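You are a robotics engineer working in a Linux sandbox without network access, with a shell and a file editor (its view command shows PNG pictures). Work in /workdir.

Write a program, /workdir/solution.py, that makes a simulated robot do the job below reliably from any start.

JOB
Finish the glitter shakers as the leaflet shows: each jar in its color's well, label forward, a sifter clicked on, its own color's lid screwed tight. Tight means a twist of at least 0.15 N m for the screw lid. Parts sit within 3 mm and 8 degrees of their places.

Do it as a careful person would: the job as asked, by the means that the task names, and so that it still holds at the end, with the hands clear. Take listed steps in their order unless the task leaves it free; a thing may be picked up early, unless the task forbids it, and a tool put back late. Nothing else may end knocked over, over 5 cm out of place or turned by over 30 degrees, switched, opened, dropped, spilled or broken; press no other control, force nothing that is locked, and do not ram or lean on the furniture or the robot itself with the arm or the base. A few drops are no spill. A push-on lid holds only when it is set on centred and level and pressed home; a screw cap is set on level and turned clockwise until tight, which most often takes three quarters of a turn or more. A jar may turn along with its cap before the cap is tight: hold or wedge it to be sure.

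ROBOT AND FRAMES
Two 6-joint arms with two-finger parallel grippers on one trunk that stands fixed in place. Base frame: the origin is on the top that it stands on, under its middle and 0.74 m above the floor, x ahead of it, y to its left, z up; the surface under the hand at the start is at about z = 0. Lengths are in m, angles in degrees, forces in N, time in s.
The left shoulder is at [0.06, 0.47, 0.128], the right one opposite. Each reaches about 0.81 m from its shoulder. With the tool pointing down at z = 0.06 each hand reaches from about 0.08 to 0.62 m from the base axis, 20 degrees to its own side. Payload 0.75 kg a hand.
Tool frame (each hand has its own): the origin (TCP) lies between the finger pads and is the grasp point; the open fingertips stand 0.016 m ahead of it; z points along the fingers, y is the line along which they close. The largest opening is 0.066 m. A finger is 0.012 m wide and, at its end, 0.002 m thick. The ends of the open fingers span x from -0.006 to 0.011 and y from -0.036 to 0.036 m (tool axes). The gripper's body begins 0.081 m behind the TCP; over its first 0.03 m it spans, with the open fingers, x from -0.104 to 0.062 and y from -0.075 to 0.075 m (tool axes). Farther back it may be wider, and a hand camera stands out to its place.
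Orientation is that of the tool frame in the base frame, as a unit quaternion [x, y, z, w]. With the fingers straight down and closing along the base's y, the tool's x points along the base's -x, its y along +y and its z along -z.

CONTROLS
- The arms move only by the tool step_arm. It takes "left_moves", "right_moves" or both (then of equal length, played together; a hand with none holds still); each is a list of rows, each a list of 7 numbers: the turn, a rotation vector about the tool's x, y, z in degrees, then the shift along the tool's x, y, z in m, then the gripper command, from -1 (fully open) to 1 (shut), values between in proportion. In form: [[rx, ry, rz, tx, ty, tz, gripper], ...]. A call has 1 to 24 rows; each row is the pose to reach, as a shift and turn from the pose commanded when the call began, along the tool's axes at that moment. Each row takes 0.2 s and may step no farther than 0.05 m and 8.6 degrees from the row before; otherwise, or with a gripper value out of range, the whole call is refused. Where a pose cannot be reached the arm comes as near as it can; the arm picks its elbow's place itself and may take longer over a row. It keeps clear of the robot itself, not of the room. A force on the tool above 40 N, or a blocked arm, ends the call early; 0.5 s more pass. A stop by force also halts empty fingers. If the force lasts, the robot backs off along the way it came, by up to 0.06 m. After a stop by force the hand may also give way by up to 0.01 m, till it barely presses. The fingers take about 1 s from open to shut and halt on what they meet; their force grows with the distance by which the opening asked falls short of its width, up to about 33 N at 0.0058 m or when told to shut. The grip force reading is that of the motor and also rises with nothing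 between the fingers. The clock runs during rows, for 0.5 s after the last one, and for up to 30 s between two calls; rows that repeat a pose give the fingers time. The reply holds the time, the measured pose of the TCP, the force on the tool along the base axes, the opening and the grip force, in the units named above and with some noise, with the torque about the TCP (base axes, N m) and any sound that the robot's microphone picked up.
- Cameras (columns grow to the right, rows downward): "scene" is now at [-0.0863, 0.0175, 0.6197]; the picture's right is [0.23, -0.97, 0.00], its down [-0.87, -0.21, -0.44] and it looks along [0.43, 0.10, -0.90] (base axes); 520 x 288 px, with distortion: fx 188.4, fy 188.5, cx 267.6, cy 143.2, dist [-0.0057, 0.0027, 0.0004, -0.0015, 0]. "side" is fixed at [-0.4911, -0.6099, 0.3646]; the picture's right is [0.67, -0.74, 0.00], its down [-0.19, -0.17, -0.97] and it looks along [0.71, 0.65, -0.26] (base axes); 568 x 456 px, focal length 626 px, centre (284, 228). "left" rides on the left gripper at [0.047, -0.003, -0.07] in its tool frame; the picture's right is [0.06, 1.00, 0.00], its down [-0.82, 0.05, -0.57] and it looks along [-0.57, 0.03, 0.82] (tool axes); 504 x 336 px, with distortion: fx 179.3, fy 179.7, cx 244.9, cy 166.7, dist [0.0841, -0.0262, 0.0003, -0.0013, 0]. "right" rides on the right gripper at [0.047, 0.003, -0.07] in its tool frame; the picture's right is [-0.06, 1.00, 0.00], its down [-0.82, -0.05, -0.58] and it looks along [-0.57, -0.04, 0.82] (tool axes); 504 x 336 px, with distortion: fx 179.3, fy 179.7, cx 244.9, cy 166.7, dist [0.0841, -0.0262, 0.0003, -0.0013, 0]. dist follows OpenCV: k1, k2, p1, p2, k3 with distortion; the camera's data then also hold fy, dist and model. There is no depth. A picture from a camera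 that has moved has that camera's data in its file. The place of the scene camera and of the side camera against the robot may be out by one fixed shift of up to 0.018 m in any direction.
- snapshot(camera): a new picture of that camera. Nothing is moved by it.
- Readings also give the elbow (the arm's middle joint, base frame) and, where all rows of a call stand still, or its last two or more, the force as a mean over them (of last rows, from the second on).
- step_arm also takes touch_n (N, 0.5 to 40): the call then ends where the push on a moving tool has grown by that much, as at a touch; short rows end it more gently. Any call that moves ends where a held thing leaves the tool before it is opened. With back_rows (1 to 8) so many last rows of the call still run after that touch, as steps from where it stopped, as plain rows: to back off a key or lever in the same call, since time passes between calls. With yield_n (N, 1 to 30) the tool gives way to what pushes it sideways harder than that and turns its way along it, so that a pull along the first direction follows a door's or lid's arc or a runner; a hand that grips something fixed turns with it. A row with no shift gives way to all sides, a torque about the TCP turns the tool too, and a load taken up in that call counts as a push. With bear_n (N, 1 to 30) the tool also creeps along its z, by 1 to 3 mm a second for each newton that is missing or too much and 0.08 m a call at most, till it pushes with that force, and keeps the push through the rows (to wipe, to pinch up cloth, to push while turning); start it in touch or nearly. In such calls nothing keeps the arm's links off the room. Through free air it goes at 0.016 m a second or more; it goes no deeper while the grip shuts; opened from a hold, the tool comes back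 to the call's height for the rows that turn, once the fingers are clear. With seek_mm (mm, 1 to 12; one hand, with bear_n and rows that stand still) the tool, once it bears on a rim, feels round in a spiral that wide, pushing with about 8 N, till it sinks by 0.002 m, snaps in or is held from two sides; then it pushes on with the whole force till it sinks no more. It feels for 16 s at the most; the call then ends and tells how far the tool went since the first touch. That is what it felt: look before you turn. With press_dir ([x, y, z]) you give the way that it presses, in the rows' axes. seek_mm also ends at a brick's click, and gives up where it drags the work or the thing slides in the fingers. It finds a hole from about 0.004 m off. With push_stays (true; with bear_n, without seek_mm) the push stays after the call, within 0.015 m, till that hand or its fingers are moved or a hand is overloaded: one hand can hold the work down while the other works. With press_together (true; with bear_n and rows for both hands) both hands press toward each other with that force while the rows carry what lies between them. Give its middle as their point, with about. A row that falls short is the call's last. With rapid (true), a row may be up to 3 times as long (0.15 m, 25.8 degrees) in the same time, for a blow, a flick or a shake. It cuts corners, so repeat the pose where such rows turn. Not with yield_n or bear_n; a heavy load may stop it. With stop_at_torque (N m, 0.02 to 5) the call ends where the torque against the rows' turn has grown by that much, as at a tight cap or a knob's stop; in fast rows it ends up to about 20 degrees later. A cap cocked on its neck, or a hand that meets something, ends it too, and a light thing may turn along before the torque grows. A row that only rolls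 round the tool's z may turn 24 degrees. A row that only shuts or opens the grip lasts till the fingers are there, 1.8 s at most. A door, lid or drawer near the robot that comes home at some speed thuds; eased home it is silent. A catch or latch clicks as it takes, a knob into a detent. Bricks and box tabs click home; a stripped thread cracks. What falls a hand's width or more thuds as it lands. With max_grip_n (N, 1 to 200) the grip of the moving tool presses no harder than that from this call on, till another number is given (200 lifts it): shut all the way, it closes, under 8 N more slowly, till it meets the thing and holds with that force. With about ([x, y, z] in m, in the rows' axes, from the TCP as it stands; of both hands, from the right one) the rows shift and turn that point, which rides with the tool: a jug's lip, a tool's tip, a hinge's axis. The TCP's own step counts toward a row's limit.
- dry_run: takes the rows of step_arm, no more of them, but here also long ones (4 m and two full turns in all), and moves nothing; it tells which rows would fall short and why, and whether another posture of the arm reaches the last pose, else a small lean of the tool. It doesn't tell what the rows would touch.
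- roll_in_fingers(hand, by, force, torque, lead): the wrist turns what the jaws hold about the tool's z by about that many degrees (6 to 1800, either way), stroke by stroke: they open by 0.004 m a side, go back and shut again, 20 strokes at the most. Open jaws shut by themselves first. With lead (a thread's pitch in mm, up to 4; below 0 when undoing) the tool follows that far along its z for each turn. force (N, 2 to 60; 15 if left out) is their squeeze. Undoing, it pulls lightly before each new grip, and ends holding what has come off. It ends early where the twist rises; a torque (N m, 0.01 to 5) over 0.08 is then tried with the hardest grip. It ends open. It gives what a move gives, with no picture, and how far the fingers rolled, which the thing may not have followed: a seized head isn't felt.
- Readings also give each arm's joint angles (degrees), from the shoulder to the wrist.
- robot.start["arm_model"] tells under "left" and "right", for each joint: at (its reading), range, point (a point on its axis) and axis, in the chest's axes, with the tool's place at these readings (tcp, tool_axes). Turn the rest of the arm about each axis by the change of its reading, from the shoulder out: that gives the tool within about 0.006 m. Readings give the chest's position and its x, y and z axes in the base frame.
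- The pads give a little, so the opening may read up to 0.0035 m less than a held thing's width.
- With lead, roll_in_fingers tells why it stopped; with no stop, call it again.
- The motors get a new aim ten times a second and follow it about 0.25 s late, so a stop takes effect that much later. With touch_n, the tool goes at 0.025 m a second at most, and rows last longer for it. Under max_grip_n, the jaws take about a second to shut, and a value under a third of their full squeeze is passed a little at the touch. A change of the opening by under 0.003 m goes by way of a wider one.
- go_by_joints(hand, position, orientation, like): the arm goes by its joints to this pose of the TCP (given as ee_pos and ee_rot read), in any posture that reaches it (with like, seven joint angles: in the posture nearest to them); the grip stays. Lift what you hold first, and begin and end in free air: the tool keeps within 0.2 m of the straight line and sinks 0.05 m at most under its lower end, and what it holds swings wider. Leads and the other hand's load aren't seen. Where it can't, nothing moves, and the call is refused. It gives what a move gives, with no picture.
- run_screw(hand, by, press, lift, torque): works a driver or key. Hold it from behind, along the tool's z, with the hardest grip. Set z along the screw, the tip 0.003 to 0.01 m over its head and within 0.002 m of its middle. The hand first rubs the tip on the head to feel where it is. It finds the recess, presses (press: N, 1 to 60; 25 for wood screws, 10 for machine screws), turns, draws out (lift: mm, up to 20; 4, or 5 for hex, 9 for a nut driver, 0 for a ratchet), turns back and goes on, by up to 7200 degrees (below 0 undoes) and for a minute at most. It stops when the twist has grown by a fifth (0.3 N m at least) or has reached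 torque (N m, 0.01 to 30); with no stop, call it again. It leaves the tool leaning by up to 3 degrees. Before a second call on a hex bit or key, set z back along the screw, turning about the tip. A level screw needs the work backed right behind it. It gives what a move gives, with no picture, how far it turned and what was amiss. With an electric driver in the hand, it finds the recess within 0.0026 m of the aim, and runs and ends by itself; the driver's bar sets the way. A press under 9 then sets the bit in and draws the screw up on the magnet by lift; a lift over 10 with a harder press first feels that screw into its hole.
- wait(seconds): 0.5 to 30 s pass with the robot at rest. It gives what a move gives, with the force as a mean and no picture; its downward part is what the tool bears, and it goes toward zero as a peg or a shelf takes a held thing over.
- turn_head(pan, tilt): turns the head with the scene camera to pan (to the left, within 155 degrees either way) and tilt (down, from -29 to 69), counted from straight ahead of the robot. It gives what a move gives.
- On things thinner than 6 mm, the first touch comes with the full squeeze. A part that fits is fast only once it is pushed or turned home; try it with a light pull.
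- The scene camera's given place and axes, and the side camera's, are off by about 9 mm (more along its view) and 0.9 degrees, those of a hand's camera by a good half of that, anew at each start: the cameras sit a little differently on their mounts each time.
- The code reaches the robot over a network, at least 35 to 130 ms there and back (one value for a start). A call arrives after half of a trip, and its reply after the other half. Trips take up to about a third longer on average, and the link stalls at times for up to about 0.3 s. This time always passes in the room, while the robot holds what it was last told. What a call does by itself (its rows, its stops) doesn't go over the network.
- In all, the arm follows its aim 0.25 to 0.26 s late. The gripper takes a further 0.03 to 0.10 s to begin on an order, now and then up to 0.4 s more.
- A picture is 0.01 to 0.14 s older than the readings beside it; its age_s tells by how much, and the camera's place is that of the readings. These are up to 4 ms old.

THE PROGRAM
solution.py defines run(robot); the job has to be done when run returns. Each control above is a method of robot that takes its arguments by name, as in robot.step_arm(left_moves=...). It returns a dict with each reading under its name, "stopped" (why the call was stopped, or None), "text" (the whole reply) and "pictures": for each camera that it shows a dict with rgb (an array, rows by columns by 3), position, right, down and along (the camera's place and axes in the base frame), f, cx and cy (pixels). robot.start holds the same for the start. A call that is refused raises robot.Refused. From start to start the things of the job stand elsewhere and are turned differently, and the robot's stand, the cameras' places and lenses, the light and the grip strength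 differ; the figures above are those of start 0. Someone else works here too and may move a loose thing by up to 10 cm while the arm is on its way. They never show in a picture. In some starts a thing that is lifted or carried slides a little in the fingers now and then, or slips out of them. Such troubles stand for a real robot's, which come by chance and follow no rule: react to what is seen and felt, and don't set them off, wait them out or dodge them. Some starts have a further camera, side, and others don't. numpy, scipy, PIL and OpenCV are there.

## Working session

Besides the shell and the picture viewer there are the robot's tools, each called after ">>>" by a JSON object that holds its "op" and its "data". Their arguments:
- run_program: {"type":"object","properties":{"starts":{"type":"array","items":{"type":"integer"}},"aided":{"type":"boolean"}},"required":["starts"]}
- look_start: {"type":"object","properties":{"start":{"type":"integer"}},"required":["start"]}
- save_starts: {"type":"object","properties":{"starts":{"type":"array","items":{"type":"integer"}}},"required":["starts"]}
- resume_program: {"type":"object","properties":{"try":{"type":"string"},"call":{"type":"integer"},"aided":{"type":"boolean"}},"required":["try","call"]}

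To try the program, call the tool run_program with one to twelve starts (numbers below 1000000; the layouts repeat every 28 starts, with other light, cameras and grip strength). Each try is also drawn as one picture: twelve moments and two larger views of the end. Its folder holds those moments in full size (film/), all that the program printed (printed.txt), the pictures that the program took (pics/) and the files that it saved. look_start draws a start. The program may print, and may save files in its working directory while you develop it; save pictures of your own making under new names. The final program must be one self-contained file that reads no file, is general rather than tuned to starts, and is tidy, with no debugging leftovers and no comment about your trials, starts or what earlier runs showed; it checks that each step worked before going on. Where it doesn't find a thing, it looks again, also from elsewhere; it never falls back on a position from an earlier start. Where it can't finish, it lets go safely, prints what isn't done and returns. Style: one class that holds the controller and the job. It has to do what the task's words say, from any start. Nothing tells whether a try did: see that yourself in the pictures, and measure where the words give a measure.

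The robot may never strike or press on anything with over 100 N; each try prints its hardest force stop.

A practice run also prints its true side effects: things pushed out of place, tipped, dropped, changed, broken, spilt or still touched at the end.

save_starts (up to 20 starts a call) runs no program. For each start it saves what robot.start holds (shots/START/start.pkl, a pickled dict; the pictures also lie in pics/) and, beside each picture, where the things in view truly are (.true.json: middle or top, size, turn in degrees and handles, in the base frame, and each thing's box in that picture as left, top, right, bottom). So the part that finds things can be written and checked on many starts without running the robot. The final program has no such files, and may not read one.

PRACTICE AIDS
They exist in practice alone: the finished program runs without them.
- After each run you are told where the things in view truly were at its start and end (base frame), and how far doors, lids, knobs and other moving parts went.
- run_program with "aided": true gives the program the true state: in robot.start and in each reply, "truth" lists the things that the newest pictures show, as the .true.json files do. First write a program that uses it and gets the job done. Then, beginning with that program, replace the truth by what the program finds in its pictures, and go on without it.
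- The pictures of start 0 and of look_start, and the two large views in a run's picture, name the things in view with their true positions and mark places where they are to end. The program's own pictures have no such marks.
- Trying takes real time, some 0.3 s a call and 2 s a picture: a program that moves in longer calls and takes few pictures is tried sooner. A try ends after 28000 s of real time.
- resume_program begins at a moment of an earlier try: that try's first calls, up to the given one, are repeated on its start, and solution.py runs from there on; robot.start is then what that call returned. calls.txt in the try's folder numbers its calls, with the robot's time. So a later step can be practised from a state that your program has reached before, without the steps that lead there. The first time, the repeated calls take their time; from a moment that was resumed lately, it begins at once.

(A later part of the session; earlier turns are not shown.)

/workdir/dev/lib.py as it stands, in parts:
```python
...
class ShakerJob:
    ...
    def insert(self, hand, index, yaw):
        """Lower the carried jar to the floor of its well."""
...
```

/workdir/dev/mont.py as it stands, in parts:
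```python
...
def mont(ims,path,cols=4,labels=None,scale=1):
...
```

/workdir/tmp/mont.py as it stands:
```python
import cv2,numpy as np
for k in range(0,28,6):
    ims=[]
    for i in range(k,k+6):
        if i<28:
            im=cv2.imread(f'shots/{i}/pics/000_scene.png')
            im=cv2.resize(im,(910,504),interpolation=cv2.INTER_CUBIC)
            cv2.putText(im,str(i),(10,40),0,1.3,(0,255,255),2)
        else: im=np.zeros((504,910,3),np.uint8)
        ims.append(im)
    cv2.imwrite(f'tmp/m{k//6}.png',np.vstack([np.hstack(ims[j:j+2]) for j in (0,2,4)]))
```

>>> {"op": "run_program", "data": {"starts": [273,274,275,276,277,278,279,280,281,282,283,284], "aided": false}}

```text
start 273: the program ran to its end; ended at 1438 s after 1092 calls; force stops 0; side effects: none; picture: runs/026_start273/film.png
truly, at the start (base frame, m): shaker caddy middle [0.2, 0.109, 0.019], turned 177.0 degrees; glitter jar middle [0.199, 0.248, 0.044], turned 119.0 degrees; glitter jar middle [0.397, 0.364, 0.044], turned 157.0 degrees; glitter jar middle [0.187, 0.567, 0.044], turned 47.0 degrees; glitter jar middle [0.25, 0.438, 0.048], turned 41.0 degrees; sifter middle [0.19, -0.222, 0.009], turned -1.0 degrees; screw lid middle [0.098, -0.17, 0.011], turned -35.0 degrees; sifter middle [0.288, -0.032, 0.005], turned 98.0 degrees; screw lid middle [0.001, -0.232, 0.011], turned 76.0 degrees; sifter middle [0.461, -0.245, 0.005], turned -52.0 degrees; screw lid middle [0.249, -0.234, 0.015], turned 80.0 degrees; sifter middle [0.357, -0.026, 0.005], turned -103.0 degrees; screw lid middle [0.16, -0.035, 0.011], turned 116.0 degrees; lid tray middle [0.265, -0.185, 0.005], turned -90.0 degrees; shaker leaflet middle [0.52, 0.1, 0.133], turned -90.0 degrees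; jar tray middle [0.26, 0.385, 0.005], turned -90.0 degrees
truly, at the end (base frame, m): shaker caddy middle [0.2, 0.108, 0.019], turned 177.0 degrees; glitter jar middle [0.308, 0.102, 0.054], turned 174.0 degrees; glitter jar middle [0.236, 0.106, 0.054], turned 173.0 degrees; glitter jar middle [0.164, 0.11, 0.054], turned 176.0 degrees; glitter jar middle [0.092, 0.114, 0.054], turned 174.0 degrees; sifter middle [0.236, 0.106, 0.094], turned -80.0 degrees; screw lid middle [0.308, 0.102, 0.091], turned -151.0 degrees; sifter middle [0.164, 0.11, 0.094], turned 95.0 degrees; screw lid middle [0.236, 0.106, 0.091], turned -138.0 degrees; sifter middle [0.092, 0.114, 0.094], turned -78.0 degrees; screw lid middle [0.164, 0.11, 0.091], turned -70.0 degrees; sifter middle [0.308, 0.102, 0.094], turned -109.0 degrees; screw lid middle [0.092, 0.114, 0.091], turned -91.0 degrees; purple sock middle [0.183, -0.74, 0.004], its own corners (two of the hem, then the upper outer ends) [[0.282, -0.633, 0.005], [0.128, -0.702, 0.005], [0.118, -0.877, 0.006], [0.175, -0.877, 0.007]], the middle of its top edge [0.201, -0.717, 0.001], 100% lying open; purple sock middle [-0.037, -0.74, 0.004], its own corners (two of the hem, then the upper outer ends) [[0.062, -0.633, 0.005], [-0.092, -0.702, 0.005], [-0.102, -0.877, 0.006], [-0.045, -0.877, 0.007]], the middle of its top edge [-0.019, -0.717, 0.001], 100% lying open; teal t-shirt middle [0.343, -0.421, 0.032], its own corners (two of the hem, then the upper outer ends) [[0.264, -0.425, 0.001], [0.336, -0.417, 0.001], [0.392, -0.519, 0.001], [0.288, -0.344, 0.001]], the middle of its top edge [0.427, -0.443, 0.005], 20% lying open
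Trying again, as the lid isn't where it was.
All four shakers are finished.

start 274: the program ran to its end; ended at 1399 s after 1064 calls; force stops 0; side effects: none; picture: runs/026_start274/film.png
truly, at the start (base frame, m): shaker caddy middle [0.282, 0.109, 0.019], turned -89.0 degrees; glitter jar middle [0.394, 0.143, 0.044], turned -53.0 degrees; glitter jar middle [0.168, 0.284, 0.044], turned 133.0 degrees; glitter jar middle [0.304, 0.426, 0.048], turned 120.0 degrees; glitter jar middle [0.068, 0.128, 0.044], turned -47.0 degrees; sifter middle [0.048, -0.152, 0.005], turned 61.0 degrees; screw lid middle [0.561, -0.178, 0.011], turned -100.0 degrees; sifter middle [0.192, 0.154, 0.005], turned 163.0 degrees; screw lid middle [0.12, -0.336, 0.011], turned 64.0 degrees; sifter middle [0.235, -0.116, 0.009], turned -66.0 degrees; screw lid middle [0.409, -0.176, 0.015], turned 78.0 degrees; sifter middle [0.376, 0.048, 0.005], turned -40.0 degrees; screw lid middle [0.15, -0.043, 0.011], turned -26.0 degrees; lid tray middle [0.315, -0.185, 0.005], turned -90.0 degrees; shaker leaflet middle [0.57, 0.1, 0.133], turned -90.0 degrees; jar tray middle [0.327, 0.416, 0.005], turned -81.0 degrees
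truly, at the end (base frame, m): shaker caddy middle [0.282, 0.109, 0.019], turned -89.0 degrees; glitter jar middle [0.281, 0.216, 0.054], turned -89.0 degrees; glitter jar middle [0.281, 0.144, 0.054], turned -91.0 degrees; glitter jar middle [0.283, 0.073, 0.054], turned -92.0 degrees; glitter jar middle [0.284, 0.0, 0.054], turned -91.0 degrees; sifter middle [0.284, 0.0, 0.094], turned 29.0 degrees; screw lid middle [0.281, 0.216, 0.091], turned -104.0 degrees; sifter middle [0.283, 0.073, 0.094], turned -121.0 degrees; screw lid middle [0.281, 0.144, 0.091], turned -90.0 degrees; sifter middle [0.281, 0.216, 0.094], turned -20.0 degrees; screw lid middle [0.283, 0.073, 0.091], turned -59.0 degrees; sifter middle [0.281, 0.144, 0.094], turned -66.0 degrees; screw lid middle [0.284, 0.0, 0.091], turned 136.0 degrees; purple sock middle [0.233, -0.74, 0.004], its own corners (two of the hem, then the upper outer ends) [[0.332, -0.633, 0.005], [0.178, -0.702, 0.005], [0.168, -0.877, 0.006], [0.225, -0.877, 0.007]], the middle of its top edge [0.251, -0.717, 0.001], 100% lying open; purple sock middle [0.013, -0.74, 0.004], its own corners (two of the hem, then the upper outer ends) [[0.112, -0.633, 0.005], [-0.042, -0.702, 0.005], [-0.052, -0.877, 0.006], [0.005, -0.877, 0.007]], the middle of its top edge [0.031, -0.717, 0.001], 100% lying open; jar tray middle [0.327, 0.416, 0.005], turned -81.0 degrees
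All four shakers are finished.

start 275: the program ran to its end; ended at 1369 s after 1062 calls; force stops 0; side effects: none; picture: runs/026_start275/film.png
truly, at the start (base frame, m): shaker caddy middle [0.194, 0.105, 0.019], turned 2.0 degrees; glitter jar middle [0.168, 0.379, 0.044], turned -51.0 degrees; glitter jar middle [0.278, 0.325, 0.048], turned 107.0 degrees; glitter jar middle [0.352, 0.37, 0.048], turned 13.0 degrees; glitter jar middle [0.223, 0.504, 0.044], turned -63.0 degrees; sifter middle [0.247, 0.0, 0.005], turned -84.0 degrees; screw lid middle [0.383, -0.022, 0.011], turned 135.0 degrees; sifter middle [0.361, -0.217, 0.009], turned -21.0 degrees; screw lid middle [0.433, -0.247, 0.015], turned -88.0 degrees; sifter middle [0.547, -0.255, 0.005], turned 119.0 degrees; screw lid middle [0.027, -0.178, 0.011], turned -3.0 degrees; sifter middle [0.128, -0.13, 0.005], turned -36.0 degrees; screw lid middle [0.259, -0.098, 0.011], turned 11.0 degrees; teal t-shirt middle [0.393, -0.471, 0.032], its own corners (two of the hem, then the upper outer ends) [[0.314, -0.475, 0.001], [0.386, -0.467, 0.001], [0.442, -0.569, 0.001], [0.338, -0.394, 0.001]], the middle of its top edge [0.477, -0.493, 0.005], 20% lying open; jar tray middle [0.31, 0.335, 0.005], turned -90.0 degrees; shaker leaflet middle [0.549, 0.093, 0.133], turned -90.0 degrees
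truly, at the end (base frame, m): shaker caddy middle [0.194, 0.103, 0.019], turned 2.0 degrees; glitter jar middle [0.086, 0.1, 0.054], turned -2.0 degrees; glitter jar middle [0.159, 0.103, 0.054], turned -1.0 degrees; glitter jar middle [0.231, 0.104, 0.054], turned 0.0 degrees; glitter jar middle [0.302, 0.107, 0.054], turned -1.0 degrees; sifter middle [0.231, 0.104, 0.094], turned -76.0 degrees; screw lid middle [0.086, 0.1, 0.091], turned -59.0 degrees; sifter middle [0.086, 0.1, 0.094], turned -115.0 degrees; screw lid middle [0.159, 0.103, 0.091], turned 118.0 degrees; sifter middle [0.159, 0.103, 0.094], turned 158.0 degrees; screw lid middle [0.231, 0.104, 0.091], turned 140.0 degrees; sifter middle [0.302, 0.107, 0.094], turned -77.0 degrees; screw lid middle [0.302, 0.107, 0.091], turned 178.0 degrees; purple sock middle [0.233, -0.79, 0.004], its own corners (two of the hem, then the upper outer ends) [[0.332, -0.683, 0.005], [0.178, -0.752, 0.005], [0.168, -0.927, 0.006], [0.225, -0.927, 0.007]], the middle of its top edge [0.251, -0.767, 0.001], 100% lying open; purple sock middle [0.013, -0.79, 0.004], its own corners (two of the hem, then the upper outer ends) [[0.112, -0.683, 0.005], [-0.042, -0.752, 0.005], [-0.052, -0.927, 0.006], [0.005, -0.927, 0.007]], the middle of its top edge [0.031, -0.767, 0.001], 100% lying open; teal t-shirt middle [0.393, -0.471, 0.032], its own corners (two of the hem, then the upper outer ends) [[0.314, -0.475, 0.001], [0.386, -0.467, 0.001], [0.442, -0.569, 0.001], [0.338, -0.394, 0.001]], the middle of its top edge [0.477, -0.493, 0.005], 20% lying open
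All four shakers are finished.

start 276: the program ran to its end; ended at 1314 s after 1033 calls; force stops 0; side effects: none; picture: runs/026_start276/film.png
truly, at the start (base frame, m): shaker caddy middle [0.33, 0.1, 0.019], turned -90.0 degrees; glitter jar middle [0.461, 0.228, 0.044], turned -152.0 degrees; glitter jar middle [0.157, 0.18, 0.044], turned -82.0 degrees; glitter jar middle [0.242, 0.166, 0.044], turned 160.0 degrees; glitter jar middle [0.425, 0.323, 0.048], turned 127.0 degrees; sifter middle [0.202, 0.067, 0.005], turned -78.0 degrees; screw lid middle [0.481, -0.131, 0.015], turned -154.0 degrees; sifter middle [0.165, -0.262, 0.005], turned -41.0 degrees; screw lid middle [0.342, -0.241, 0.015], turned -85.0 degrees; sifter middle [0.443, -0.019, 0.005], turned -7.0 degrees; screw lid middle [0.11, -0.01, 0.011], turned 1.0 degrees; sifter middle [0.199, -0.09, 0.005], turned 88.0 degrees; screw lid middle [0.421, 0.09, 0.011], turned 47.0 degrees; lid tray middle [0.365, -0.185, 0.005], turned -90.0 degrees; jar tray middle [0.401, 0.377, 0.005], turned -93.0 degrees; shaker leaflet middle [0.62, 0.1, 0.133], turned -90.0 degrees
truly, at the end (base frame, m): shaker caddy middle [0.33, 0.1, 0.019], turned -90.0 degrees; glitter jar middle [0.331, 0.208, 0.054], turned -94.0 degrees; glitter jar middle [0.331, 0.136, 0.054], turned -94.0 degrees; glitter jar middle [0.331, 0.063, 0.054], turned -94.0 degrees; glitter jar middle [0.33, -0.008, 0.054], turned -94.0 degrees; sifter middle [0.331, 0.208, 0.094], turned -63.0 degrees; screw lid middle [0.331, 0.208, 0.091], turned -53.0 degrees; sifter middle [0.33, -0.008, 0.094], turned 0.0 degrees; screw lid middle [0.331, 0.136, 0.091], turned 147.0 degrees; sifter middle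 [0.331, 0.136, 0.094], turned -118.0 degrees; screw lid middle [0.331, 0.063, 0.091], turned 166.0 degrees; sifter middle [0.331, 0.063, 0.094], turned 53.0 degrees; screw lid middle [0.33, -0.008, 0.091], turned -93.0 degrees; purple sock middle [0.063, -0.74, 0.004], its own corners (two of the hem, then the upper outer ends) [[0.162, -0.633, 0.005], [0.009, -0.702, 0.005], [-0.002, -0.877, 0.006], [0.055, -0.877, 0.007]], the middle of its top edge [0.081, -0.717, 0.001], 100% lying open; purple sock middle [0.283, -0.74, 0.004], its own corners (two of the hem, then the upper outer ends) [[0.382, -0.632, 0.005], [0.229, -0.702, 0.005], [0.218, -0.877, 0.006], [0.275, -0.877, 0.007]], the middle of its top edge [0.301, -0.717, 0.001], 100% lying open
All four shakers are finished.

start 277: the program ran to its end; ended at 1407 s after 1080 calls; force stops 0; side effects: none; picture: runs/026_start277/film.png
truly, at the start (base frame, m): shaker caddy middle [0.33, -0.066, 0.019], turned -92.0 degrees; glitter jar middle [0.185, 0.279, 0.044], turned -52.0 degrees; glitter jar middle [0.431, 0.035, 0.044], turned 50.0 degrees; glitter jar middle [0.523, 0.35, 0.044], turned 178.0 degrees; glitter jar middle [0.224, -0.055, 0.044], turned 31.0 degrees; sifter middle [0.352, -0.287, 0.009], turned 72.0 degrees; screw lid middle [0.085, -0.231, 0.011], turned -154.0 degrees; sifter middle [0.463, -0.034, 0.005], turned 7.0 degrees; screw lid middle [0.474, -0.408, 0.015], turned 164.0 degrees; sifter middle [0.151, -0.165, 0.005], turned -10.0 degrees; screw lid middle [0.272, -0.499, 0.011], turned -71.0 degrees; sifter middle [0.125, -0.361, 0.005], turned -60.0 degrees; screw lid middle [0.468, -0.204, 0.011], turned 61.0 degrees; lid tray middle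 [0.365, -0.335, 0.005], turned -90.0 degrees; jar tray middle [0.363, 0.225, 0.005], turned -89.0 degrees; shaker leaflet middle [0.623, -0.091, 0.133], turned -90.0 degrees
truly, at the end (base frame, m): shaker caddy middle [0.33, -0.066, 0.019], turned -93.0 degrees; glitter jar middle [0.335, 0.041, 0.054], turned -95.0 degrees; glitter jar middle [0.332, -0.03, 0.054], turned -96.0 degrees; glitter jar middle [0.329, -0.102, 0.054], turned -95.0 degrees; glitter jar middle [0.326, -0.174, 0.054], turned -95.0 degrees; sifter middle [0.329, -0.102, 0.094], turned 102.0 degrees; screw lid middle [0.335, 0.041, 0.091], turned 14.0 degrees; sifter middle [0.332, -0.03, 0.094], turned 179.0 degrees; screw lid middle [0.332, -0.03, 0.091], turned 101.0 degrees; sifter middle [0.326, -0.174, 0.094], turned -42.0 degrees; screw lid middle [0.329, -0.102, 0.091], turned -176.0 degrees; sifter middle [0.335, 0.041, 0.094], turned -20.0 degrees; screw lid middle [0.326, -0.174, 0.091], turned -157.0 degrees; purple sock middle [0.063, -0.89, 0.004], its own corners (two of the hem, then the upper outer ends) [[0.162, -0.783, 0.005], [0.009, -0.852, 0.005], [-0.002, -1.027, 0.006], [0.055, -1.027, 0.007]], the middle of its top edge [0.081, -0.867, 0.001], 100% lying open; purple sock middle [0.283, -0.89, 0.004], its own corners (two of the hem, then the upper outer ends) [[0.382, -0.782, 0.005], [0.229, -0.852, 0.005], [0.218, -1.027, 0.006], [0.275, -1.027, 0.007]], the middle of its top edge [0.301, -0.867, 0.001], 100% lying open; teal t-shirt middle [0.443, -0.57, 0.032], its own corners (two of the hem, then the upper outer ends) [[0.364, -0.575, 0.001], [0.436, -0.566, 0.001], [0.493, -0.669, 0.001], [0.388, -0.494, 0.001]], the middle of its top edge [0.527, -0.593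, 0.005], 20% lying open
All four shakers are finished.

start 278: the program ran to its end; ended at 1414 s after 1083 calls; force stops 0; side effects: none; picture: runs/026_start278/film.png
truly, at the start (base frame, m): shaker caddy middle [0.331, -0.033, 0.019], turned -88.0 degrees; glitter jar middle [0.465, 0.007, 0.044], turned 38.0 degrees; glitter jar middle [0.432, 0.092, 0.044], turned -54.0 degrees; glitter jar middle [0.45, 0.229, 0.048], turned -3.0 degrees; glitter jar middle [0.096, -0.012, 0.044], turned 9.0 degrees; sifter middle [0.212, 0.043, 0.005], turned -105.0 degrees; screw lid middle [0.336, -0.282, 0.015], turned -56.0 degrees; sifter middle [0.208, -0.519, 0.005], turned 120.0 degrees; screw lid middle [0.059, -0.31, 0.011], turned 174.0 degrees; sifter middle [0.429, -0.155, 0.005], turned 147.0 degrees; screw lid middle [0.312, -0.371, 0.015], turned 111.0 degrees; sifter middle [0.257, -0.288, 0.009], turned 134.0 degrees; screw lid middle [0.089, -0.203, 0.011], turned 125.0 degrees; jar tray middle [0.377, 0.256, 0.005], turned -96.0 degrees; lid tray middle [0.365, -0.335, 0.005], turned -90.0 degrees; shaker leaflet middle [0.62, -0.05, 0.133], turned -90.0 degrees
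truly, at the end (base frame, m): shaker caddy middle [0.332, -0.033, 0.019], turned -88.0 degrees; glitter jar middle [0.327, 0.075, 0.054], turned -92.0 degrees; glitter jar middle [0.33, 0.003, 0.054], turned -89.0 degrees; glitter jar middle [0.333, -0.069, 0.054], turned -92.0 degrees; glitter jar middle [0.336, -0.141, 0.054], turned -92.0 degrees; sifter middle [0.327, 0.075, 0.094], turned -94.0 degrees; screw lid middle [0.327, 0.075, 0.091], turned 178.0 degrees; sifter middle [0.33, 0.003, 0.094], turned 151.0 degrees; screw lid middle [0.33, 0.003, 0.091], turned 64.0 degrees; sifter middle [0.336, -0.141, 0.094], turned 150.0 degrees; screw lid middle [0.333, -0.069, 0.091], turned -37.0 degrees; sifter middle [0.333, -0.069, 0.094], turned 159.0 degrees; screw lid middle [0.336, -0.141, 0.091], turned -100.0 degrees; purple sock middle [0.063, -0.89, 0.004], its own corners (two of the hem, then the upper outer ends) [[0.162, -0.783, 0.005], [0.009, -0.852, 0.005], [-0.002, -1.027, 0.006], [0.055, -1.027, 0.007]], the middle of its top edge [0.081, -0.867, 0.001], 100% lying open; purple sock middle [0.283, -0.89, 0.004], its own corners (two of the hem, then the upper outer ends) [[0.382, -0.782, 0.005], [0.229, -0.852, 0.005], [0.218, -1.027, 0.006], [0.275, -1.027, 0.007]], the middle of its top edge [0.301, -0.867, 0.001], 100% lying open; teal t-shirt middle [0.443, -0.57, 0.032], its own corners (two of the hem, then the upper outer ends) [[0.364, -0.575, 0.001], [0.436, -0.566, 0.001], [0.493, -0.669, 0.001], [0.388, -0.494, 0.001]], the middle of its top edge [0.527, -0.593, 0.005], 20% lying open
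All four shakers are finished.

start 279: the program ran to its end; ended at 2374 s after 1721 calls; force stops 0; side effects: none; picture: runs/026_start279/film.png
truly, at the start (base frame, m): shaker caddy middle [0.318, 0.052, 0.019], turned -89.0 degrees; glitter jar middle [0.11, 0.327, 0.044], turned 46.0 degrees; glitter jar middle [0.201, 0.106, 0.044], turned -121.0 degrees; glitter jar middle [0.325, 0.28, 0.048], turned 34.0 degrees; glitter jar middle [0.479, -0.01, 0.044], turned -80.0 degrees; sifter middle [0.078, -0.241, 0.005], turned 173.0 degrees; screw lid middle [0.345, -0.201, 0.015], turned -88.0 degrees; sifter middle [0.125, -0.043, 0.005], turned 137.0 degrees; screw lid middle [0.457, -0.079, 0.011], turned 110.0 degrees; sifter middle [0.326, -0.312, 0.009], turned -113.0 degrees; screw lid middle [0.259, -0.187, 0.015], turned 31.0 degrees; sifter middle [0.105, -0.163, 0.005], turned -21.0 degrees; screw lid middle [0.654, -0.225, 0.011], turned -4.0 degrees; shaker leaflet middle [0.626, 0.036, 0.133], turned -90.0 degrees; lid tray middle [0.365, -0.235, 0.005], turned -90.0 degrees; jar tray middle [0.357, 0.346, 0.005], turned -91.0 degrees
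truly, at the end (base frame, m): shaker caddy middle [0.318, 0.052, 0.019], turned -89.0 degrees; glitter jar middle [0.241, 0.173, 0.041], turned -179.0 degrees; glitter jar middle [0.318, 0.088, 0.054], turned -92.0 degrees; glitter jar middle [0.319, 0.016, 0.054], turned -93.0 degrees; glitter jar middle [0.32, -0.056, 0.054], turned -92.0 degrees; sifter middle [0.32, -0.056, 0.094], turned 139.0 degrees; screw lid middle [0.345, -0.201, 0.015], turned -88.0 degrees; sifter middle [0.318, 0.088, 0.094], turned 146.0 degrees; screw lid middle [0.318, 0.088, 0.091], turned -30.0 degrees; sifter middle [0.326, -0.312, 0.009], turned -113.0 degrees; screw lid middle [0.319, 0.016, 0.091], turned -34.0 degrees; sifter middle [0.319, 0.016, 0.094], turned 37.0 degrees; screw lid middle [0.32, -0.056, 0.091], turned -8.0 degrees; purple sock middle [0.063, -0.79, 0.004], its own corners (two of the hem, then the upper outer ends) [[0.162, -0.683, 0.005], [0.009, -0.752, 0.005], [-0.002, -0.927, 0.006], [0.055, -0.927, 0.007]], the middle of its top edge [0.081, -0.767, 0.001], 100% lying open; purple sock middle [0.283, -0.79, 0.004], its own corners (two of the hem, then the upper outer ends) [[0.382, -0.682, 0.005], [0.229, -0.752, 0.005], [0.218, -0.927, 0.006], [0.275, -0.927, 0.007]], the middle of its top edge [0.301, -0.767, 0.001], 100% lying open
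Trying again, as the jar slipped out of the fingers.
Trying again, as the jar isn't where it was.
Trying again, as the jar isn't where it was.
Trying again, as the jar isn't where it was.
Trying again, as the jar isn't where it was.
Trying again, as the jar isn't where it was.
Trying again, as the jar slipped out of the fingers.
Trying again, as the jar isn't where it was.
Not in place: the pink jar, the pink jar's sifter, the pink jar's lid.

start 280: the program ran to its end; ended at 1419 s after 1091 calls; force stops 0; side effects: none; picture: runs/026_start280/film.png
truly, at the start (base frame, m): shaker caddy middle [0.32, 0.065, 0.019], turned -54.0 degrees; glitter jar middle [0.34, 0.409, 0.048], turned 18.0 degrees; glitter jar middle [0.148, 0.268, 0.044], turned 48.0 degrees; glitter jar middle [0.254, 0.306, 0.048], turned -142.0 degrees; glitter jar middle [0.086, 0.04, 0.044], turned 7.0 degrees; sifter middle [0.034, -0.114, 0.005], turned -1.0 degrees; screw lid middle [0.034, -0.264, 0.011], turned -11.0 degrees; sifter middle [0.277, -0.371, 0.005], turned 79.0 degrees; screw lid middle [0.386, -0.196, 0.015], turned 123.0 degrees; sifter middle [0.215, -0.192, 0.009], turned -112.0 degrees; screw lid middle [0.147, -0.029, 0.011], turned 155.0 degrees; sifter middle [0.285, -0.264, 0.009], turned -62.0 degrees; screw lid middle [0.349, -0.277, 0.015], turned 90.0 degrees; lid tray middle [0.315, -0.235, 0.005], turned -90.0 degrees; shaker leaflet middle [0.57, 0.05, 0.133], turned -90.0 degrees; jar tray middle [0.326, 0.348, 0.005], turned -96.0 degrees
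truly, at the end (base frame, m): shaker caddy middle [0.32, 0.064, 0.019], turned -54.0 degrees; glitter jar middle [0.257, 0.152, 0.054], turned -58.0 degrees; glitter jar middle [0.3, 0.094, 0.054], turned -57.0 degrees; glitter jar middle [0.341, 0.035, 0.054], turned -58.0 degrees; glitter jar middle [0.383, -0.024, 0.054], turned -58.0 degrees; sifter middle [0.257, 0.152, 0.094], turned -80.0 degrees; screw lid middle [0.257, 0.152, 0.091], turned 148.0 degrees; sifter middle [0.3, 0.094, 0.094], turned 39.0 degrees; screw lid middle [0.3, 0.094, 0.091], turned -16.0 degrees; sifter middle [0.341, 0.035, 0.094], turned -93.0 degrees; screw lid middle [0.341, 0.035, 0.091], turned -7.0 degrees; sifter middle [0.383, -0.024, 0.094], turned 54.0 degrees; screw lid middle [0.383, -0.024, 0.091], turned -162.0 degrees; purple sock middle [0.233, -0.79, 0.004], its own corners (two of the hem, then the upper outer ends) [[0.332, -0.682, 0.005], [0.179, -0.752, 0.005], [0.168, -0.927, 0.006], [0.225, -0.927, 0.007]], the middle of its top edge [0.251, -0.767, 0.001], 100% lying open; purple sock middle [0.013, -0.79, 0.004], its own corners (two of the hem, then the upper outer ends) [[0.112, -0.683, 0.005], [-0.041, -0.752, 0.005], [-0.052, -0.927, 0.006], [0.005, -0.927, 0.007]], the middle of its top edge [0.031, -0.767, 0.001], 100% lying open; teal t-shirt middle [0.393, -0.47, 0.032], its own corners (two of the hem, then the upper outer ends) [[0.314, -0.475, 0.001], [0.386, -0.466, 0.001], [0.443, -0.569, 0.001], [0.338, -0.394, 0.001]], the middle of its top edge [0.477, -0.493, 0.005], 20% lying open
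Trying again, as the sifter isn't where it was.
All four shakers are finished.

start 281: the program ran to its end; ended at 1274 s after 1008 calls; force stops 0; side effects: none; picture: runs/026_start281/film.png
truly, at the start (base frame, m): shaker caddy middle [0.249, 0.051, 0.019], turned -179.0 degrees; glitter jar middle [0.316, 0.15, 0.044], turned 138.0 degrees; glitter jar middle [0.12, 0.28, 0.044], turned -65.0 degrees; glitter jar middle [0.259, 0.333, 0.048], turned 169.0 degrees; glitter jar middle [0.42, 0.288, 0.044], turned 129.0 degrees; sifter middle [0.289, -0.33, 0.009], turned -65.0 degrees; screw lid middle [0.247, -0.078, 0.011], turned 148.0 degrees; sifter middle [0.066, -0.071, 0.005], turned -7.0 degrees; screw lid middle [-0.001, -0.205, 0.011], turned 147.0 degrees; sifter middle [0.099, -0.184, 0.005], turned 6.0 degrees; screw lid middle [0.342, -0.263, 0.015], turned 101.0 degrees; sifter middle [0.278, -0.22, 0.009], turned -157.0 degrees; screw lid middle [0.146, -0.064, 0.011], turned -156.0 degrees; jar tray middle [0.26, 0.285, 0.005], turned -90.0 degrees; shaker leaflet middle [0.52, 0.0, 0.133], turned -90.0 degrees; lid tray middle [0.265, -0.285, 0.005], turned -90.0 degrees
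truly, at the end (base frame, m): shaker caddy middle [0.25, 0.051, 0.019], turned -180.0 degrees; glitter jar middle [0.358, 0.051, 0.054], turned 180.0 degrees; glitter jar middle [0.286, 0.051, 0.054], turned 177.0 degrees; glitter jar middle [0.214, 0.05, 0.054], turned 177.0 degrees; glitter jar middle [0.141, 0.05, 0.054], turned 179.0 degrees; sifter middle [0.141, 0.05, 0.094], turned -53.0 degrees; screw lid middle [0.358, 0.051, 0.091], turned -16.0 degrees; sifter middle [0.214, 0.05, 0.094], turned 12.0 degrees; screw lid middle [0.286, 0.051, 0.091], turned -3.0 degrees; sifter middle [0.358, 0.051, 0.094], turned 32.0 degrees; screw lid middle [0.214, 0.05, 0.091], turned 19.0 degrees; sifter middle [0.286, 0.051, 0.094], turned 79.0 degrees; screw lid middle [0.141, 0.05, 0.091], turned 32.0 degrees; purple sock middle [0.183, -0.84, 0.004], its own corners (two of the hem, then the upper outer ends) [[0.282, -0.733, 0.005], [0.128, -0.802, 0.005], [0.118, -0.977, 0.006], [0.175, -0.977, 0.007]], the middle of its top edge [0.201, -0.817, 0.001], 100% lying open; purple sock middle [-0.037, -0.84, 0.004], its own corners (two of the hem, then the upper outer ends) [[0.062, -0.733, 0.005], [-0.092, -0.802, 0.005], [-0.102, -0.977, 0.006], [-0.045, -0.977, 0.007]], the middle of its top edge [-0.019, -0.817, 0.001], 100% lying open; teal t-shirt middle [0.343, -0.521, 0.032], its own corners (two of the hem, then the upper outer ends) [[0.264, -0.525, 0.001], [0.336, -0.517, 0.001], [0.392, -0.619, 0.001], [0.288, -0.444, 0.001]], the middle of its top edge [0.427, -0.543, 0.005], 20% lying open
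Trying again, as the fingers didn't get a good hold of the sifter.
All four shakers are finished.

start 282: the program ran to its end; ended at 1381 s after 1115 calls; force stops 0; side effects: none; picture: runs/026_start282/film.png
truly, at the start (base frame, m): shaker caddy middle [0.295, -0.052, 0.019], turned 1.0 degrees; glitter jar middle [0.315, 0.291, 0.048], turned 89.0 degrees; glitter jar middle [0.169, 0.248, 0.044], turned -105.0 degrees; glitter jar middle [0.445, 0.105, 0.044], turned -176.0 degrees; glitter jar middle [0.505, 0.377, 0.044], turned 67.0 degrees; sifter middle [0.241, -0.216, 0.009], turned 132.0 degrees; screw lid middle [0.083, -0.125, 0.011], turned 151.0 degrees; sifter middle [0.276, 0.135, 0.005], turned -35.0 degrees; screw lid middle [0.163, -0.181, 0.011], turned -95.0 degrees; sifter middle [0.451, -0.31, 0.009], turned -113.0 degrees; screw lid middle [0.326, -0.206, 0.015], turned 121.0 degrees; sifter middle [0.458, -0.243, 0.009], turned -76.0 degrees; screw lid middle [0.634, -0.279, 0.011], turned 158.0 degrees; lid tray middle [0.365, -0.235, 0.005], turned -90.0 degrees; shaker leaflet middle [0.62, 0.045, 0.133], turned -90.0 degrees; jar tray middle [0.352, 0.326, 0.005], turned -90.0 degrees
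truly, at the end (base frame, m): shaker caddy middle [0.295, -0.051, 0.019], turned 1.0 degrees; glitter jar middle [0.187, -0.053, 0.054], turned -3.0 degrees; glitter jar middle [0.259, -0.052, 0.054], turned -4.0 degrees; glitter jar middle [0.331, -0.052, 0.054], turned -2.0 degrees; glitter jar middle [0.403, -0.05, 0.054], turned -4.0 degrees; sifter middle [0.259, -0.052, 0.094], turned -156.0 degrees; screw lid middle [0.187, -0.053, 0.091], turned -47.0 degrees; sifter middle [0.403, -0.05, 0.094], turned -63.0 degrees; screw lid middle [0.259, -0.052, 0.091], turned 67.0 degrees; screw lid middle [0.331, -0.052, 0.091], turned -48.0 degrees; sifter middle [0.187, -0.053, 0.094], turned -34.0 degrees; screw lid middle [0.403, -0.05, 0.091], turned 64.0 degrees; purple sock middle [0.063, -0.79, 0.004], its own corners (two of the hem, then the upper outer ends) [[0.162, -0.683, 0.005], [0.008, -0.752, 0.005], [-0.002, -0.927, 0.006], [0.055, -0.927, 0.007]], the middle of its top edge [0.081, -0.767, 0.001], 100% lying open; purple sock middle [0.283, -0.79, 0.004], its own corners (two of the hem, then the upper outer ends) [[0.382, -0.683, 0.005], [0.228, -0.752, 0.005], [0.218, -0.927, 0.006], [0.275, -0.927, 0.007]], the middle of its top edge [0.301, -0.767, 0.001], 100% lying open
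All four shakers are finished.

start 283: the program ran to its end; ended at 1267 s after 978 calls; force stops 0; side effects: none; picture: runs/026_start283/film.png
truly, at the start (base frame, m): shaker caddy middle [0.328, 0.067, 0.019], turned -90.0 degrees; glitter jar middle [0.503, 0.398, 0.044], turned 57.0 degrees; glitter jar middle [0.275, 0.499, 0.044], turned -10.0 degrees; glitter jar middle [0.223, 0.326, 0.044], turned -112.0 degrees; glitter jar middle [0.352, 0.486, 0.044], turned -75.0 degrees; sifter middle [0.474, -0.311, 0.009], turned 22.0 degrees; screw lid middle [0.237, -0.032, 0.011], turned 130.0 degrees; sifter middle [0.193, 0.059, 0.005], turned -39.0 degrees; screw lid middle [0.182, -0.11, 0.011], turned -64.0 degrees; sifter middle [0.478, -0.243, 0.009], turned -11.0 degrees; screw lid middle [0.108, -0.109, 0.011], turned 122.0 degrees; sifter middle [0.551, -0.267, 0.005], turned 160.0 degrees; screw lid middle [0.457, -0.014, 0.011], turned -23.0 degrees; jar tray middle [0.36, 0.335, 0.005], turned -90.0 degrees; lid tray middle [0.365, -0.235, 0.005], turned -90.0 degrees; shaker leaflet middle [0.62, 0.05, 0.133], turned -90.0 degrees
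truly, at the end (base frame, m): shaker caddy middle [0.329, 0.067, 0.019], turned -90.0 degrees; glitter jar middle [0.328, 0.174, 0.054], turned -93.0 degrees; glitter jar middle [0.329, 0.102, 0.054], turned -93.0 degrees; glitter jar middle [0.329, 0.031, 0.054], turned -94.0 degrees; glitter jar middle [0.329, -0.041, 0.054], turned -92.0 degrees; sifter middle [0.329, 0.102, 0.094], turned 18.0 degrees; screw lid middle [0.328, 0.174, 0.091], turned 57.0 degrees; sifter middle [0.328, 0.174, 0.094], turned -19.0 degrees; screw lid middle [0.329, 0.102, 0.091], turned 138.0 degrees; sifter middle [0.329, -0.041, 0.094], turned 32.0 degrees; screw lid middle [0.329, 0.031, 0.091], turned -40.0 degrees; sifter middle [0.329, 0.031, 0.094], turned -55.0 degrees; screw lid middle [0.329, -0.041, 0.091], turned 167.0 degrees; purple sock middle [0.063, -0.79, 0.004], its own corners (two of the hem, then the upper outer ends) [[0.162, -0.683, 0.005], [0.009, -0.752, 0.005], [-0.002, -0.927, 0.006], [0.055, -0.927, 0.007]], the middle of its top edge [0.081, -0.767, 0.001], 100% lying open; purple sock middle [0.283, -0.79, 0.004], its own corners (two of the hem, then the upper outer ends) [[0.382, -0.682, 0.005], [0.229, -0.752, 0.005], [0.218, -0.927, 0.006], [0.275, -0.927, 0.007]], the middle of its top edge [0.301, -0.767, 0.001], 100% lying open; teal t-shirt middle [0.443, -0.47, 0.032], its own corners (two of the hem, then the upper outer ends) [[0.364, -0.475, 0.001], [0.436, -0.466, 0.001], [0.493, -0.569, 0.001], [0.388, -0.394, 0.001]], the middle of its top edge [0.527, -0.493, 0.005], 20% lying open
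All four shakers are finished.

start 284: the program ran to its end; ended at 1464 s after 1100 calls; force stops 0; side effects: none; picture: runs/026_start284/film.png
truly, at the start (base frame, m): shaker caddy middle [0.294, 0.071, 0.019], turned 50.0 degrees; glitter jar middle [0.398, 0.5, 0.044], turned -180.0 degrees; glitter jar middle [0.435, 0.266, 0.048], turned -55.0 degrees; glitter jar middle [0.45, 0.371, 0.048], turned -176.0 degrees; glitter jar middle [0.233, 0.332, 0.044], turned 160.0 degrees; sifter middle [0.391, -0.163, 0.009], turned -56.0 degrees; screw lid middle [0.359, -0.242, 0.015], turned -91.0 degrees; sifter middle [0.244, -0.298, 0.009], turned -8.0 degrees; screw lid middle [0.471, 0.084, 0.011], turned -28.0 degrees; sifter middle [0.118, -0.208, 0.005], turned 139.0 degrees; screw lid middle [0.469, -0.086, 0.011], turned 55.0 degrees; sifter middle [0.573, -0.313, 0.005], turned 157.0 degrees; screw lid middle [0.436, -0.266, 0.015], turned 44.0 degrees; lid tray middle [0.365, -0.235, 0.005], turned -90.0 degrees; shaker leaflet middle [0.62, 0.05, 0.133], turned -90.0 degrees; jar tray middle [0.396, 0.332, 0.005], turned -90.0 degrees
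truly, at the end (base frame, m): shaker caddy middle [0.295, 0.07, 0.019], turned 50.0 degrees; glitter jar middle [0.226, -0.013, 0.054], turned 48.0 degrees; glitter jar middle [0.272, 0.043, 0.054], turned 47.0 degrees; glitter jar middle [0.318, 0.098, 0.054], turned 47.0 degrees; glitter jar middle [0.364, 0.154, 0.054], turned 46.0 degrees; sifter middle [0.272, 0.043, 0.094], turned 16.0 degrees; screw lid middle [0.226, -0.013, 0.091], turned 116.0 degrees; sifter middle [0.364, 0.154, 0.094], turned 109.0 degrees; screw lid middle [0.272, 0.043, 0.091], turned 133.0 degrees; sifter middle [0.226, -0.013, 0.094], turned 139.0 degrees; screw lid middle [0.318, 0.098, 0.091], turned -86.0 degrees; sifter middle [0.318, 0.098, 0.094], turned -117.0 degrees; screw lid middle [0.364, 0.154, 0.091], turned -79.0 degrees; purple sock middle [0.063, -0.79, 0.004], its own corners (two of the hem, then the upper outer ends) [[0.162, -0.683, 0.005], [0.009, -0.752, 0.005], [-0.002, -0.927, 0.006], [0.055, -0.927, 0.007]], the middle of its top edge [0.081, -0.767, 0.001], 100% lying open; purple sock middle [0.283, -0.79, 0.004], its own corners (two of the hem, then the upper outer ends) [[0.382, -0.682, 0.005], [0.229, -0.752, 0.005], [0.218, -0.927, 0.006], [0.275, -0.927, 0.007]], the middle of its top edge [0.301, -0.767, 0.001], 100% lying open
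All four shakers are finished.
```

```bash
cd /workdir; md5sum solution.py; ls runs/026_start279 runs/026_start282; wc -l runs/026_start279/calls.txt; head -5 runs/026_start279/calls.txt | cut -c1-250; ls runs/026_start279/pics | wc -l; cat runs/026_start279/printed.txt | head -30
```

```text
e8176f88c4699d1f1e8113334f3a9fee  solution.py
runs/026_start279:
calls.txt
film
film.png
pics
printed.txt
solution.py

runs/026_start282:
calls.txt
film
film.png
pics
printed.txt
solution.py
1721 runs/026_start279/calls.txt
1 0.9 s go_by_joints
2 6.3 s step_arm
3 8.7 s step_arm
4 9.5 s go_by_joints
5 14.3 s step_arm
540
Trying again, as the jar slipped out of the fingers.
Trying again, as the jar isn't where it was.
Trying again, as the jar isn't where it was.
Trying again, as the jar isn't where it was.
Trying again, as the jar isn't where it was.
Trying again, as the jar isn't where it was.
Trying again, as the jar slipped out of the fingers.
Trying again, as the jar isn't where it was.
Not in place: the pink jar, the pink jar's sifter, the pink jar's lid.
```

View /workdir/runs/026_start279/film.png

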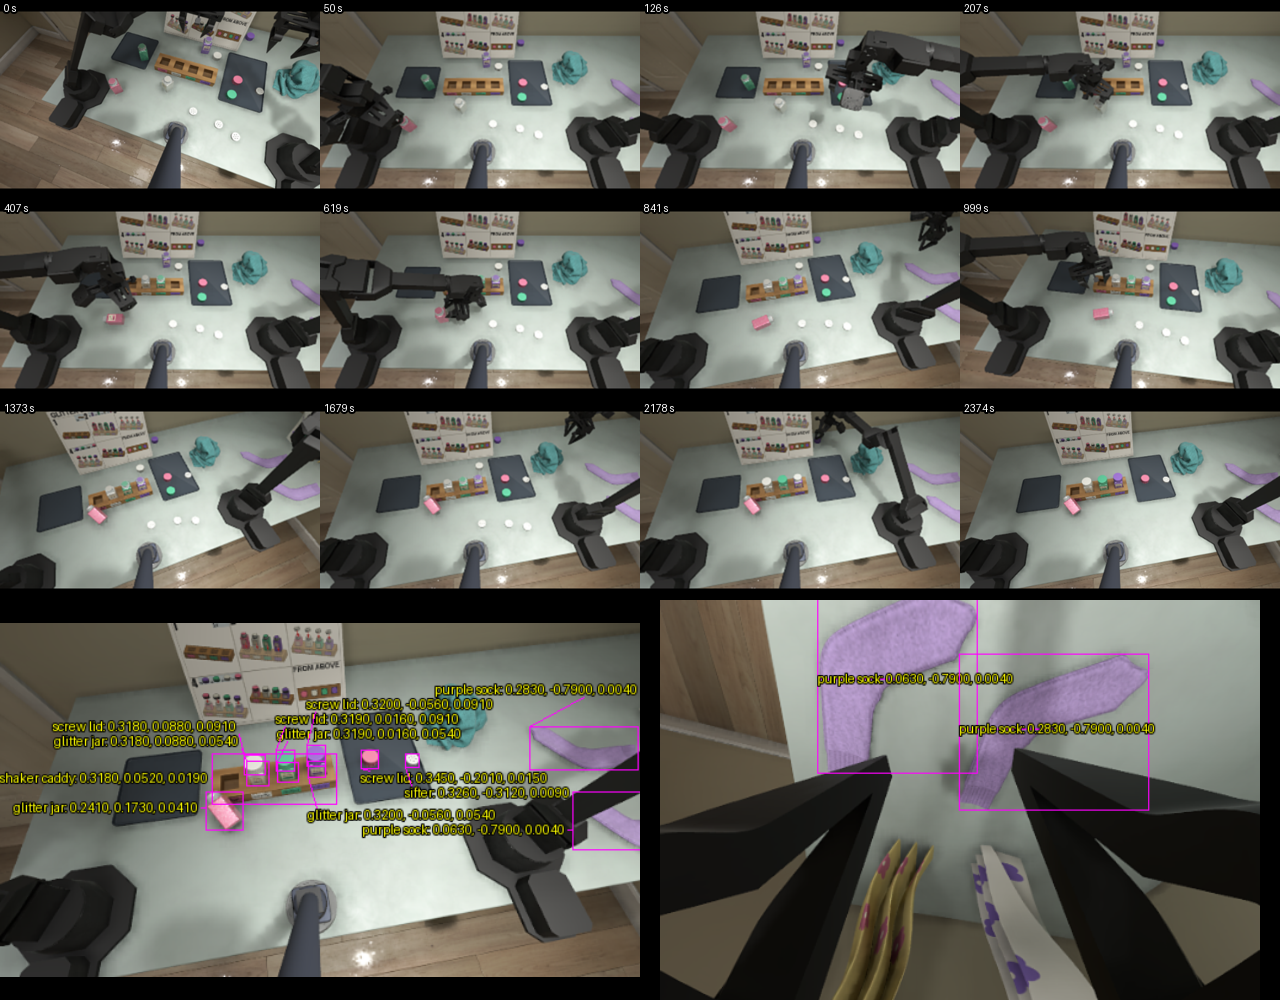

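```bash
cd /workdir; ls runs/026_start282/film runs/026_start282/pics | head -40; awk '$4!="go_by_joints" && $4!="step_arm" && $4!="wait"' runs/026_start279/calls.txt | awk '{printf "%s@%d%s ", $1,$2,($4=="snapshot"?"":":"$4)}'; echo; grep -v ' go_by_joints$\| step_arm$\| wait$\| snapshot$' runs/026_start279/calls.txt | head; cat dev/mont.py
```

```text
runs/026_start282/film:
00_0s.png
01_49s.png
02_86s.png
03_145s.png
04_214s.png
05_332s.png
06_465s.png
07_671s.png
08_785s.png
09_967s.png
10_1132s.png
11_1381s.png

runs/026_start282/pics:
000_left.json
000_left.png
000_right.json
000_right.png
000_scene.json
000_scene.png
000_side.json
000_side.png
009_scene.json
009_scene.png
013_left.json
013_left.png
018_left.json
018_left.png
022_left.json
022_left.png
027_left.json
027_left.png
030_left.json
030_left.png
035_left.json
035_left.png
038_left.json
038_left.png
043_left.json
6@15:turn_head 7@15 10@28 14@32 18@36 21@39 24@41 27@44 30@47 34@52 37@57 41@62 45@66 50@71 53@74 56@78 59@82 63@87 67@92 70@97 74@107 78@111 82@115 85@118 88@121 92@124 95@127 99@132 102@137 107@143 112@148 116@152 120@156 124@162 127@166 131@170 134@174 137@179 144@209 164@230 168@233 191@257 208@278 212@281 239@310 267@343 270@347 274@353 277@357 282@368 294@381 307@395 316@408 319@413 323@418 327@423 335@446 353@469 366@484 392@513 396@517 423@554 431@566 435@571 438@575 441@579 446@589 469@615 482@631 491@640 495@646 499@651 502@655 507@670 516@683 519@687 523@693 526@697 531@717 539@729 542@733 545@737 549@743 552@756:turn_head 553@756 556@762 560@766 564@770 568@774 571@777 574@780 578@783 583@789 586@795 590@800 594@803 598@808 601@811 605@816 608@820 612@824 615@829 618@834 623@843 628@848 633@853 637@857 640@860 643@863 646@865 650@870 654@877 658@882 662@885 665@889 668@892 671@896 674@900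 678@904 681@908 684@913 686@948:turn_head 687@948 691@955 695@959 699@963 702@966 705@969 708@971 711@974 715@979 718@984 722@989 726@993 730@997 734@1001 738@1007 742@1012 746@1016 749@1020 752@1025 757@1036 761@1040 765@1044 768@1047 771@1050 774@1052 777@1055 781@1059 784@1065 788@1070 793@1075 797@1079 800@1082 803@1086 807@1092 810@1095 813@1099 816@1104 823@1149 839@1169 852@1183 857@1192 862@1198 894@1237 897@1241 900@1245 903@1249 907@1259 916@1276 920@1281 923@1285 926@1289 928@1300:turn_head 929@1300 932@1306 935@1309 939@1313 943@1317 947@1321 950@1323 953@1326 957@1331 960@1336 964@1341 968@1345 972@1349 975@1352 978@1357 981@1360 985@1365 988@1369 991@1374 996@1383 1000@1387 1004@1391 1008@1395 1011@1398 1014@1400 1017@1403 1021@1408 1024@1413 1028@1418 1034@1424 1038@1428 1043@1434 1047@1439 1050@1443 1054@1447 1057@1452 1060@1457 1062@1491:turn_head 1063@1491 1067@1498 1071@1502 1075@1506 1079@1510 1082@1512 1086@1516 1089@1519 1095@1525 1098@1531 1102@1536 1106@1539 1110@1544 1113@1547 1117@1552 1120@1556 1124@1560 1127@1565 1131@1571 1135@1580 1139@1584 1143@1588 1147@1592 1150@1594 1153@1597 1156@1600 1160@1604 1163@1610 1167@1615 1171@1618 1175@1623 1178@1626 1181@1630 1184@1634 1188@1638 1191@1643 1194@1648 1201@1689 1215@1704 1219@1708 1244@1735 1256@1747 1260@1752 1301@1807 1317@1824 1321@1828 1353@1868 1378@1897 1382@1901 1438@1989 1469@2024 1486@2054 1501@2070 1505@2074 1572@2181 1609@2227 1622@2238 1654@2271 1658@2275 
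6 15.6 s turn_head
552 756.7 s turn_head
686 948.1 s turn_head
928 1300.8 s turn_head
1062 1491.1 s turn_head
import cv2,numpy as np
def mont(ims,path,cols=4,labels=None,scale=1):
    ims=[cv2.resize(i,None,fx=scale,fy=scale,interpolation=cv2.INTER_CUBIC) if scale!=1 else i.copy() for i in ims]
    h=max(i.shape[0] for i in ims); w=max(i.shape[1] for i in ims)
    rows=(len(ims)+cols-1)//cols; out=np.zeros((rows*h,cols*w,3),np.uint8)
    for k,i in enumerate(ims):
        if i.ndim==2: i=np.dstack([i]*3)
        i=np.ascontiguousarray(i)
        if labels is not None: cv2.putText(i,str(labels[k]),(4,16),0,0.5,(255,255,0),1)
        out[k//cols*h:k//cols*h+i.shape[0],k%cols*w:k%cols*w+i.shape[1]]=i
    cv2.imwrite(path,out[:,:,::-1])
```

View /workdir/runs/026_start282/film.png

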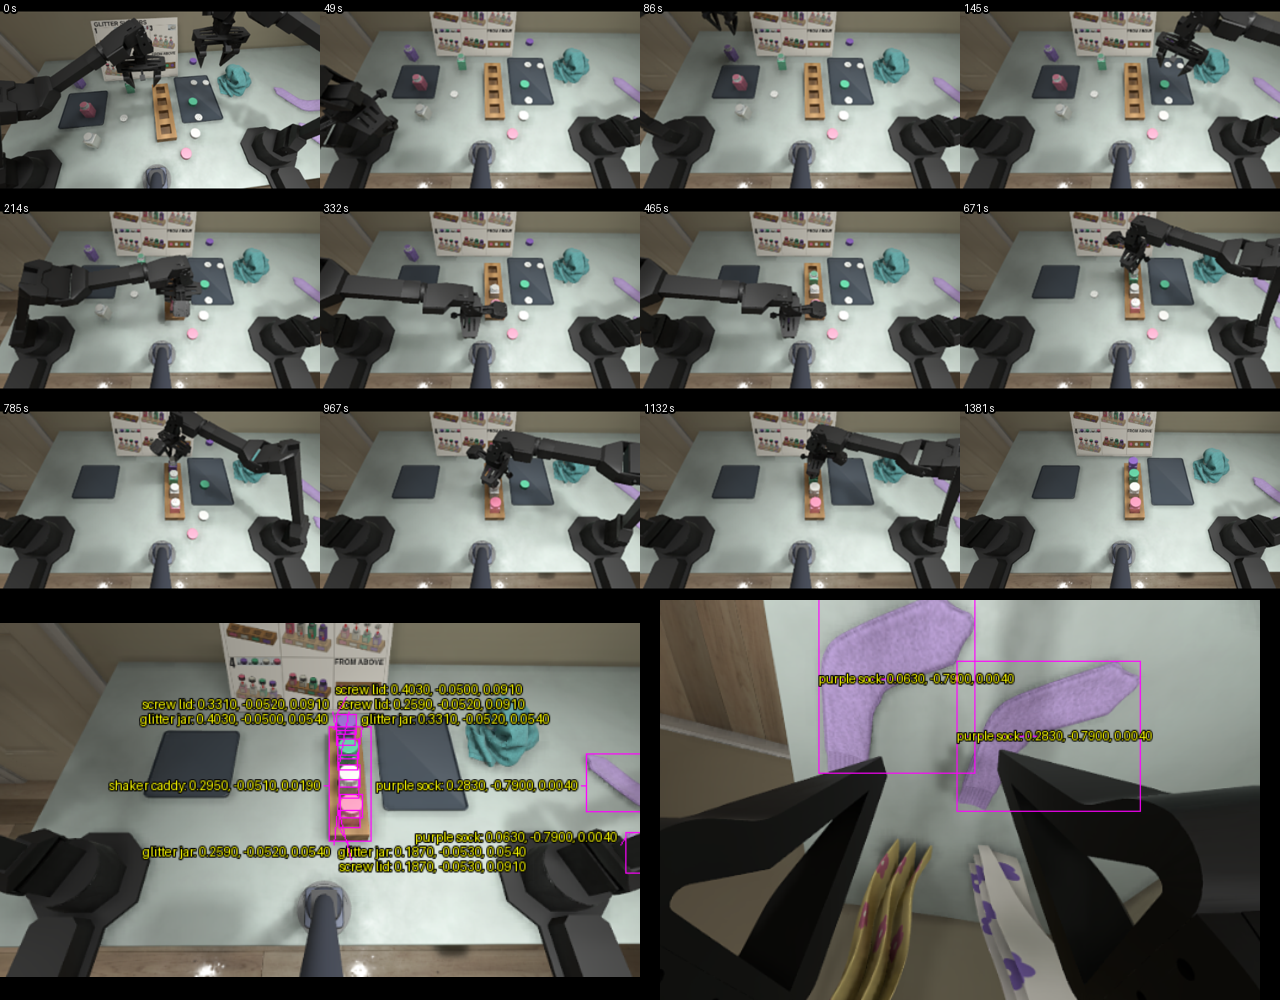

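```bash
cd /workdir/dev; cat > pp.py <<'E'
"""RUN t-or-call…: pictures of a plain run by call number."""
import sys,glob; sys.path.insert(0,'/workdir/dev')
from mont import *
from PIL import Image
def picmap(run):
    C=[l.split() for l in open(f'/workdir/runs/{run}/calls.txt')]
    fs=[f for f in sorted(glob.glob(f'/workdir/runs/{run}/pics/*.png'),key=lambda f:int(f.split('/')[-1].split('_')[0])) if '/000_' not in f]
    S=[(int(c[0]),float(c[1])) for c in C if c[3]=='snapshot']; assert len(S)==len(fs),(len(S),len(fs))
    return {n:(t,f) for (n,t),f in zip(S,fs)}
if __name__=='__main__':
    out,run,*ns=sys.argv[1:]; M=picmap(run)
    if not ns: print({n:int(t) for n,(t,f) in M.items()}); sys.exit()
    mont([np.array(Image.open(M[int(n)][1]).convert('RGB')) for n in ns],'/workdir/tmp/'+out,3,labels=['#%s %ds'%(n,M[int(n)][0]) for n in ns])
E
python3 pp.py x 026_start282 | cut -c380-; python3 pp.py c.png 026_start279 307 335 353 366 392 423 446 469 482 507 531 823
```

```text
273, 208: 276, 212: 281, 235: 306, 262: 334, 281: 366, 309: 398, 314: 403, 343: 440, 368: 467, 385: 497, 400: 514, 404: 518, 431: 548, 450: 568, 454: 572, 479: 598, 493: 613, 497: 617, 518: 638, 546: 667, 550: 670, 579: 708, 602: 732, 618: 760, 635: 777, 638: 780, 674: 816, 691: 833, 695: 837, 774: 944, 790: 961, 794: 964, 865: 1064, 889: 1088, 893: 1092, 950: 1181, 992: 1227, 1021: 1253, 1061: 1294, 1065: 1297}
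```

```bash
cd /workdir/dev; python3 pp.py d.png 026_start282 691 790 889 893 1061 1065; python3 pp.py e.png 026_start279 839 852 857 862 894 897 900 903 907 916 920 929
```

```text
(no output)
```

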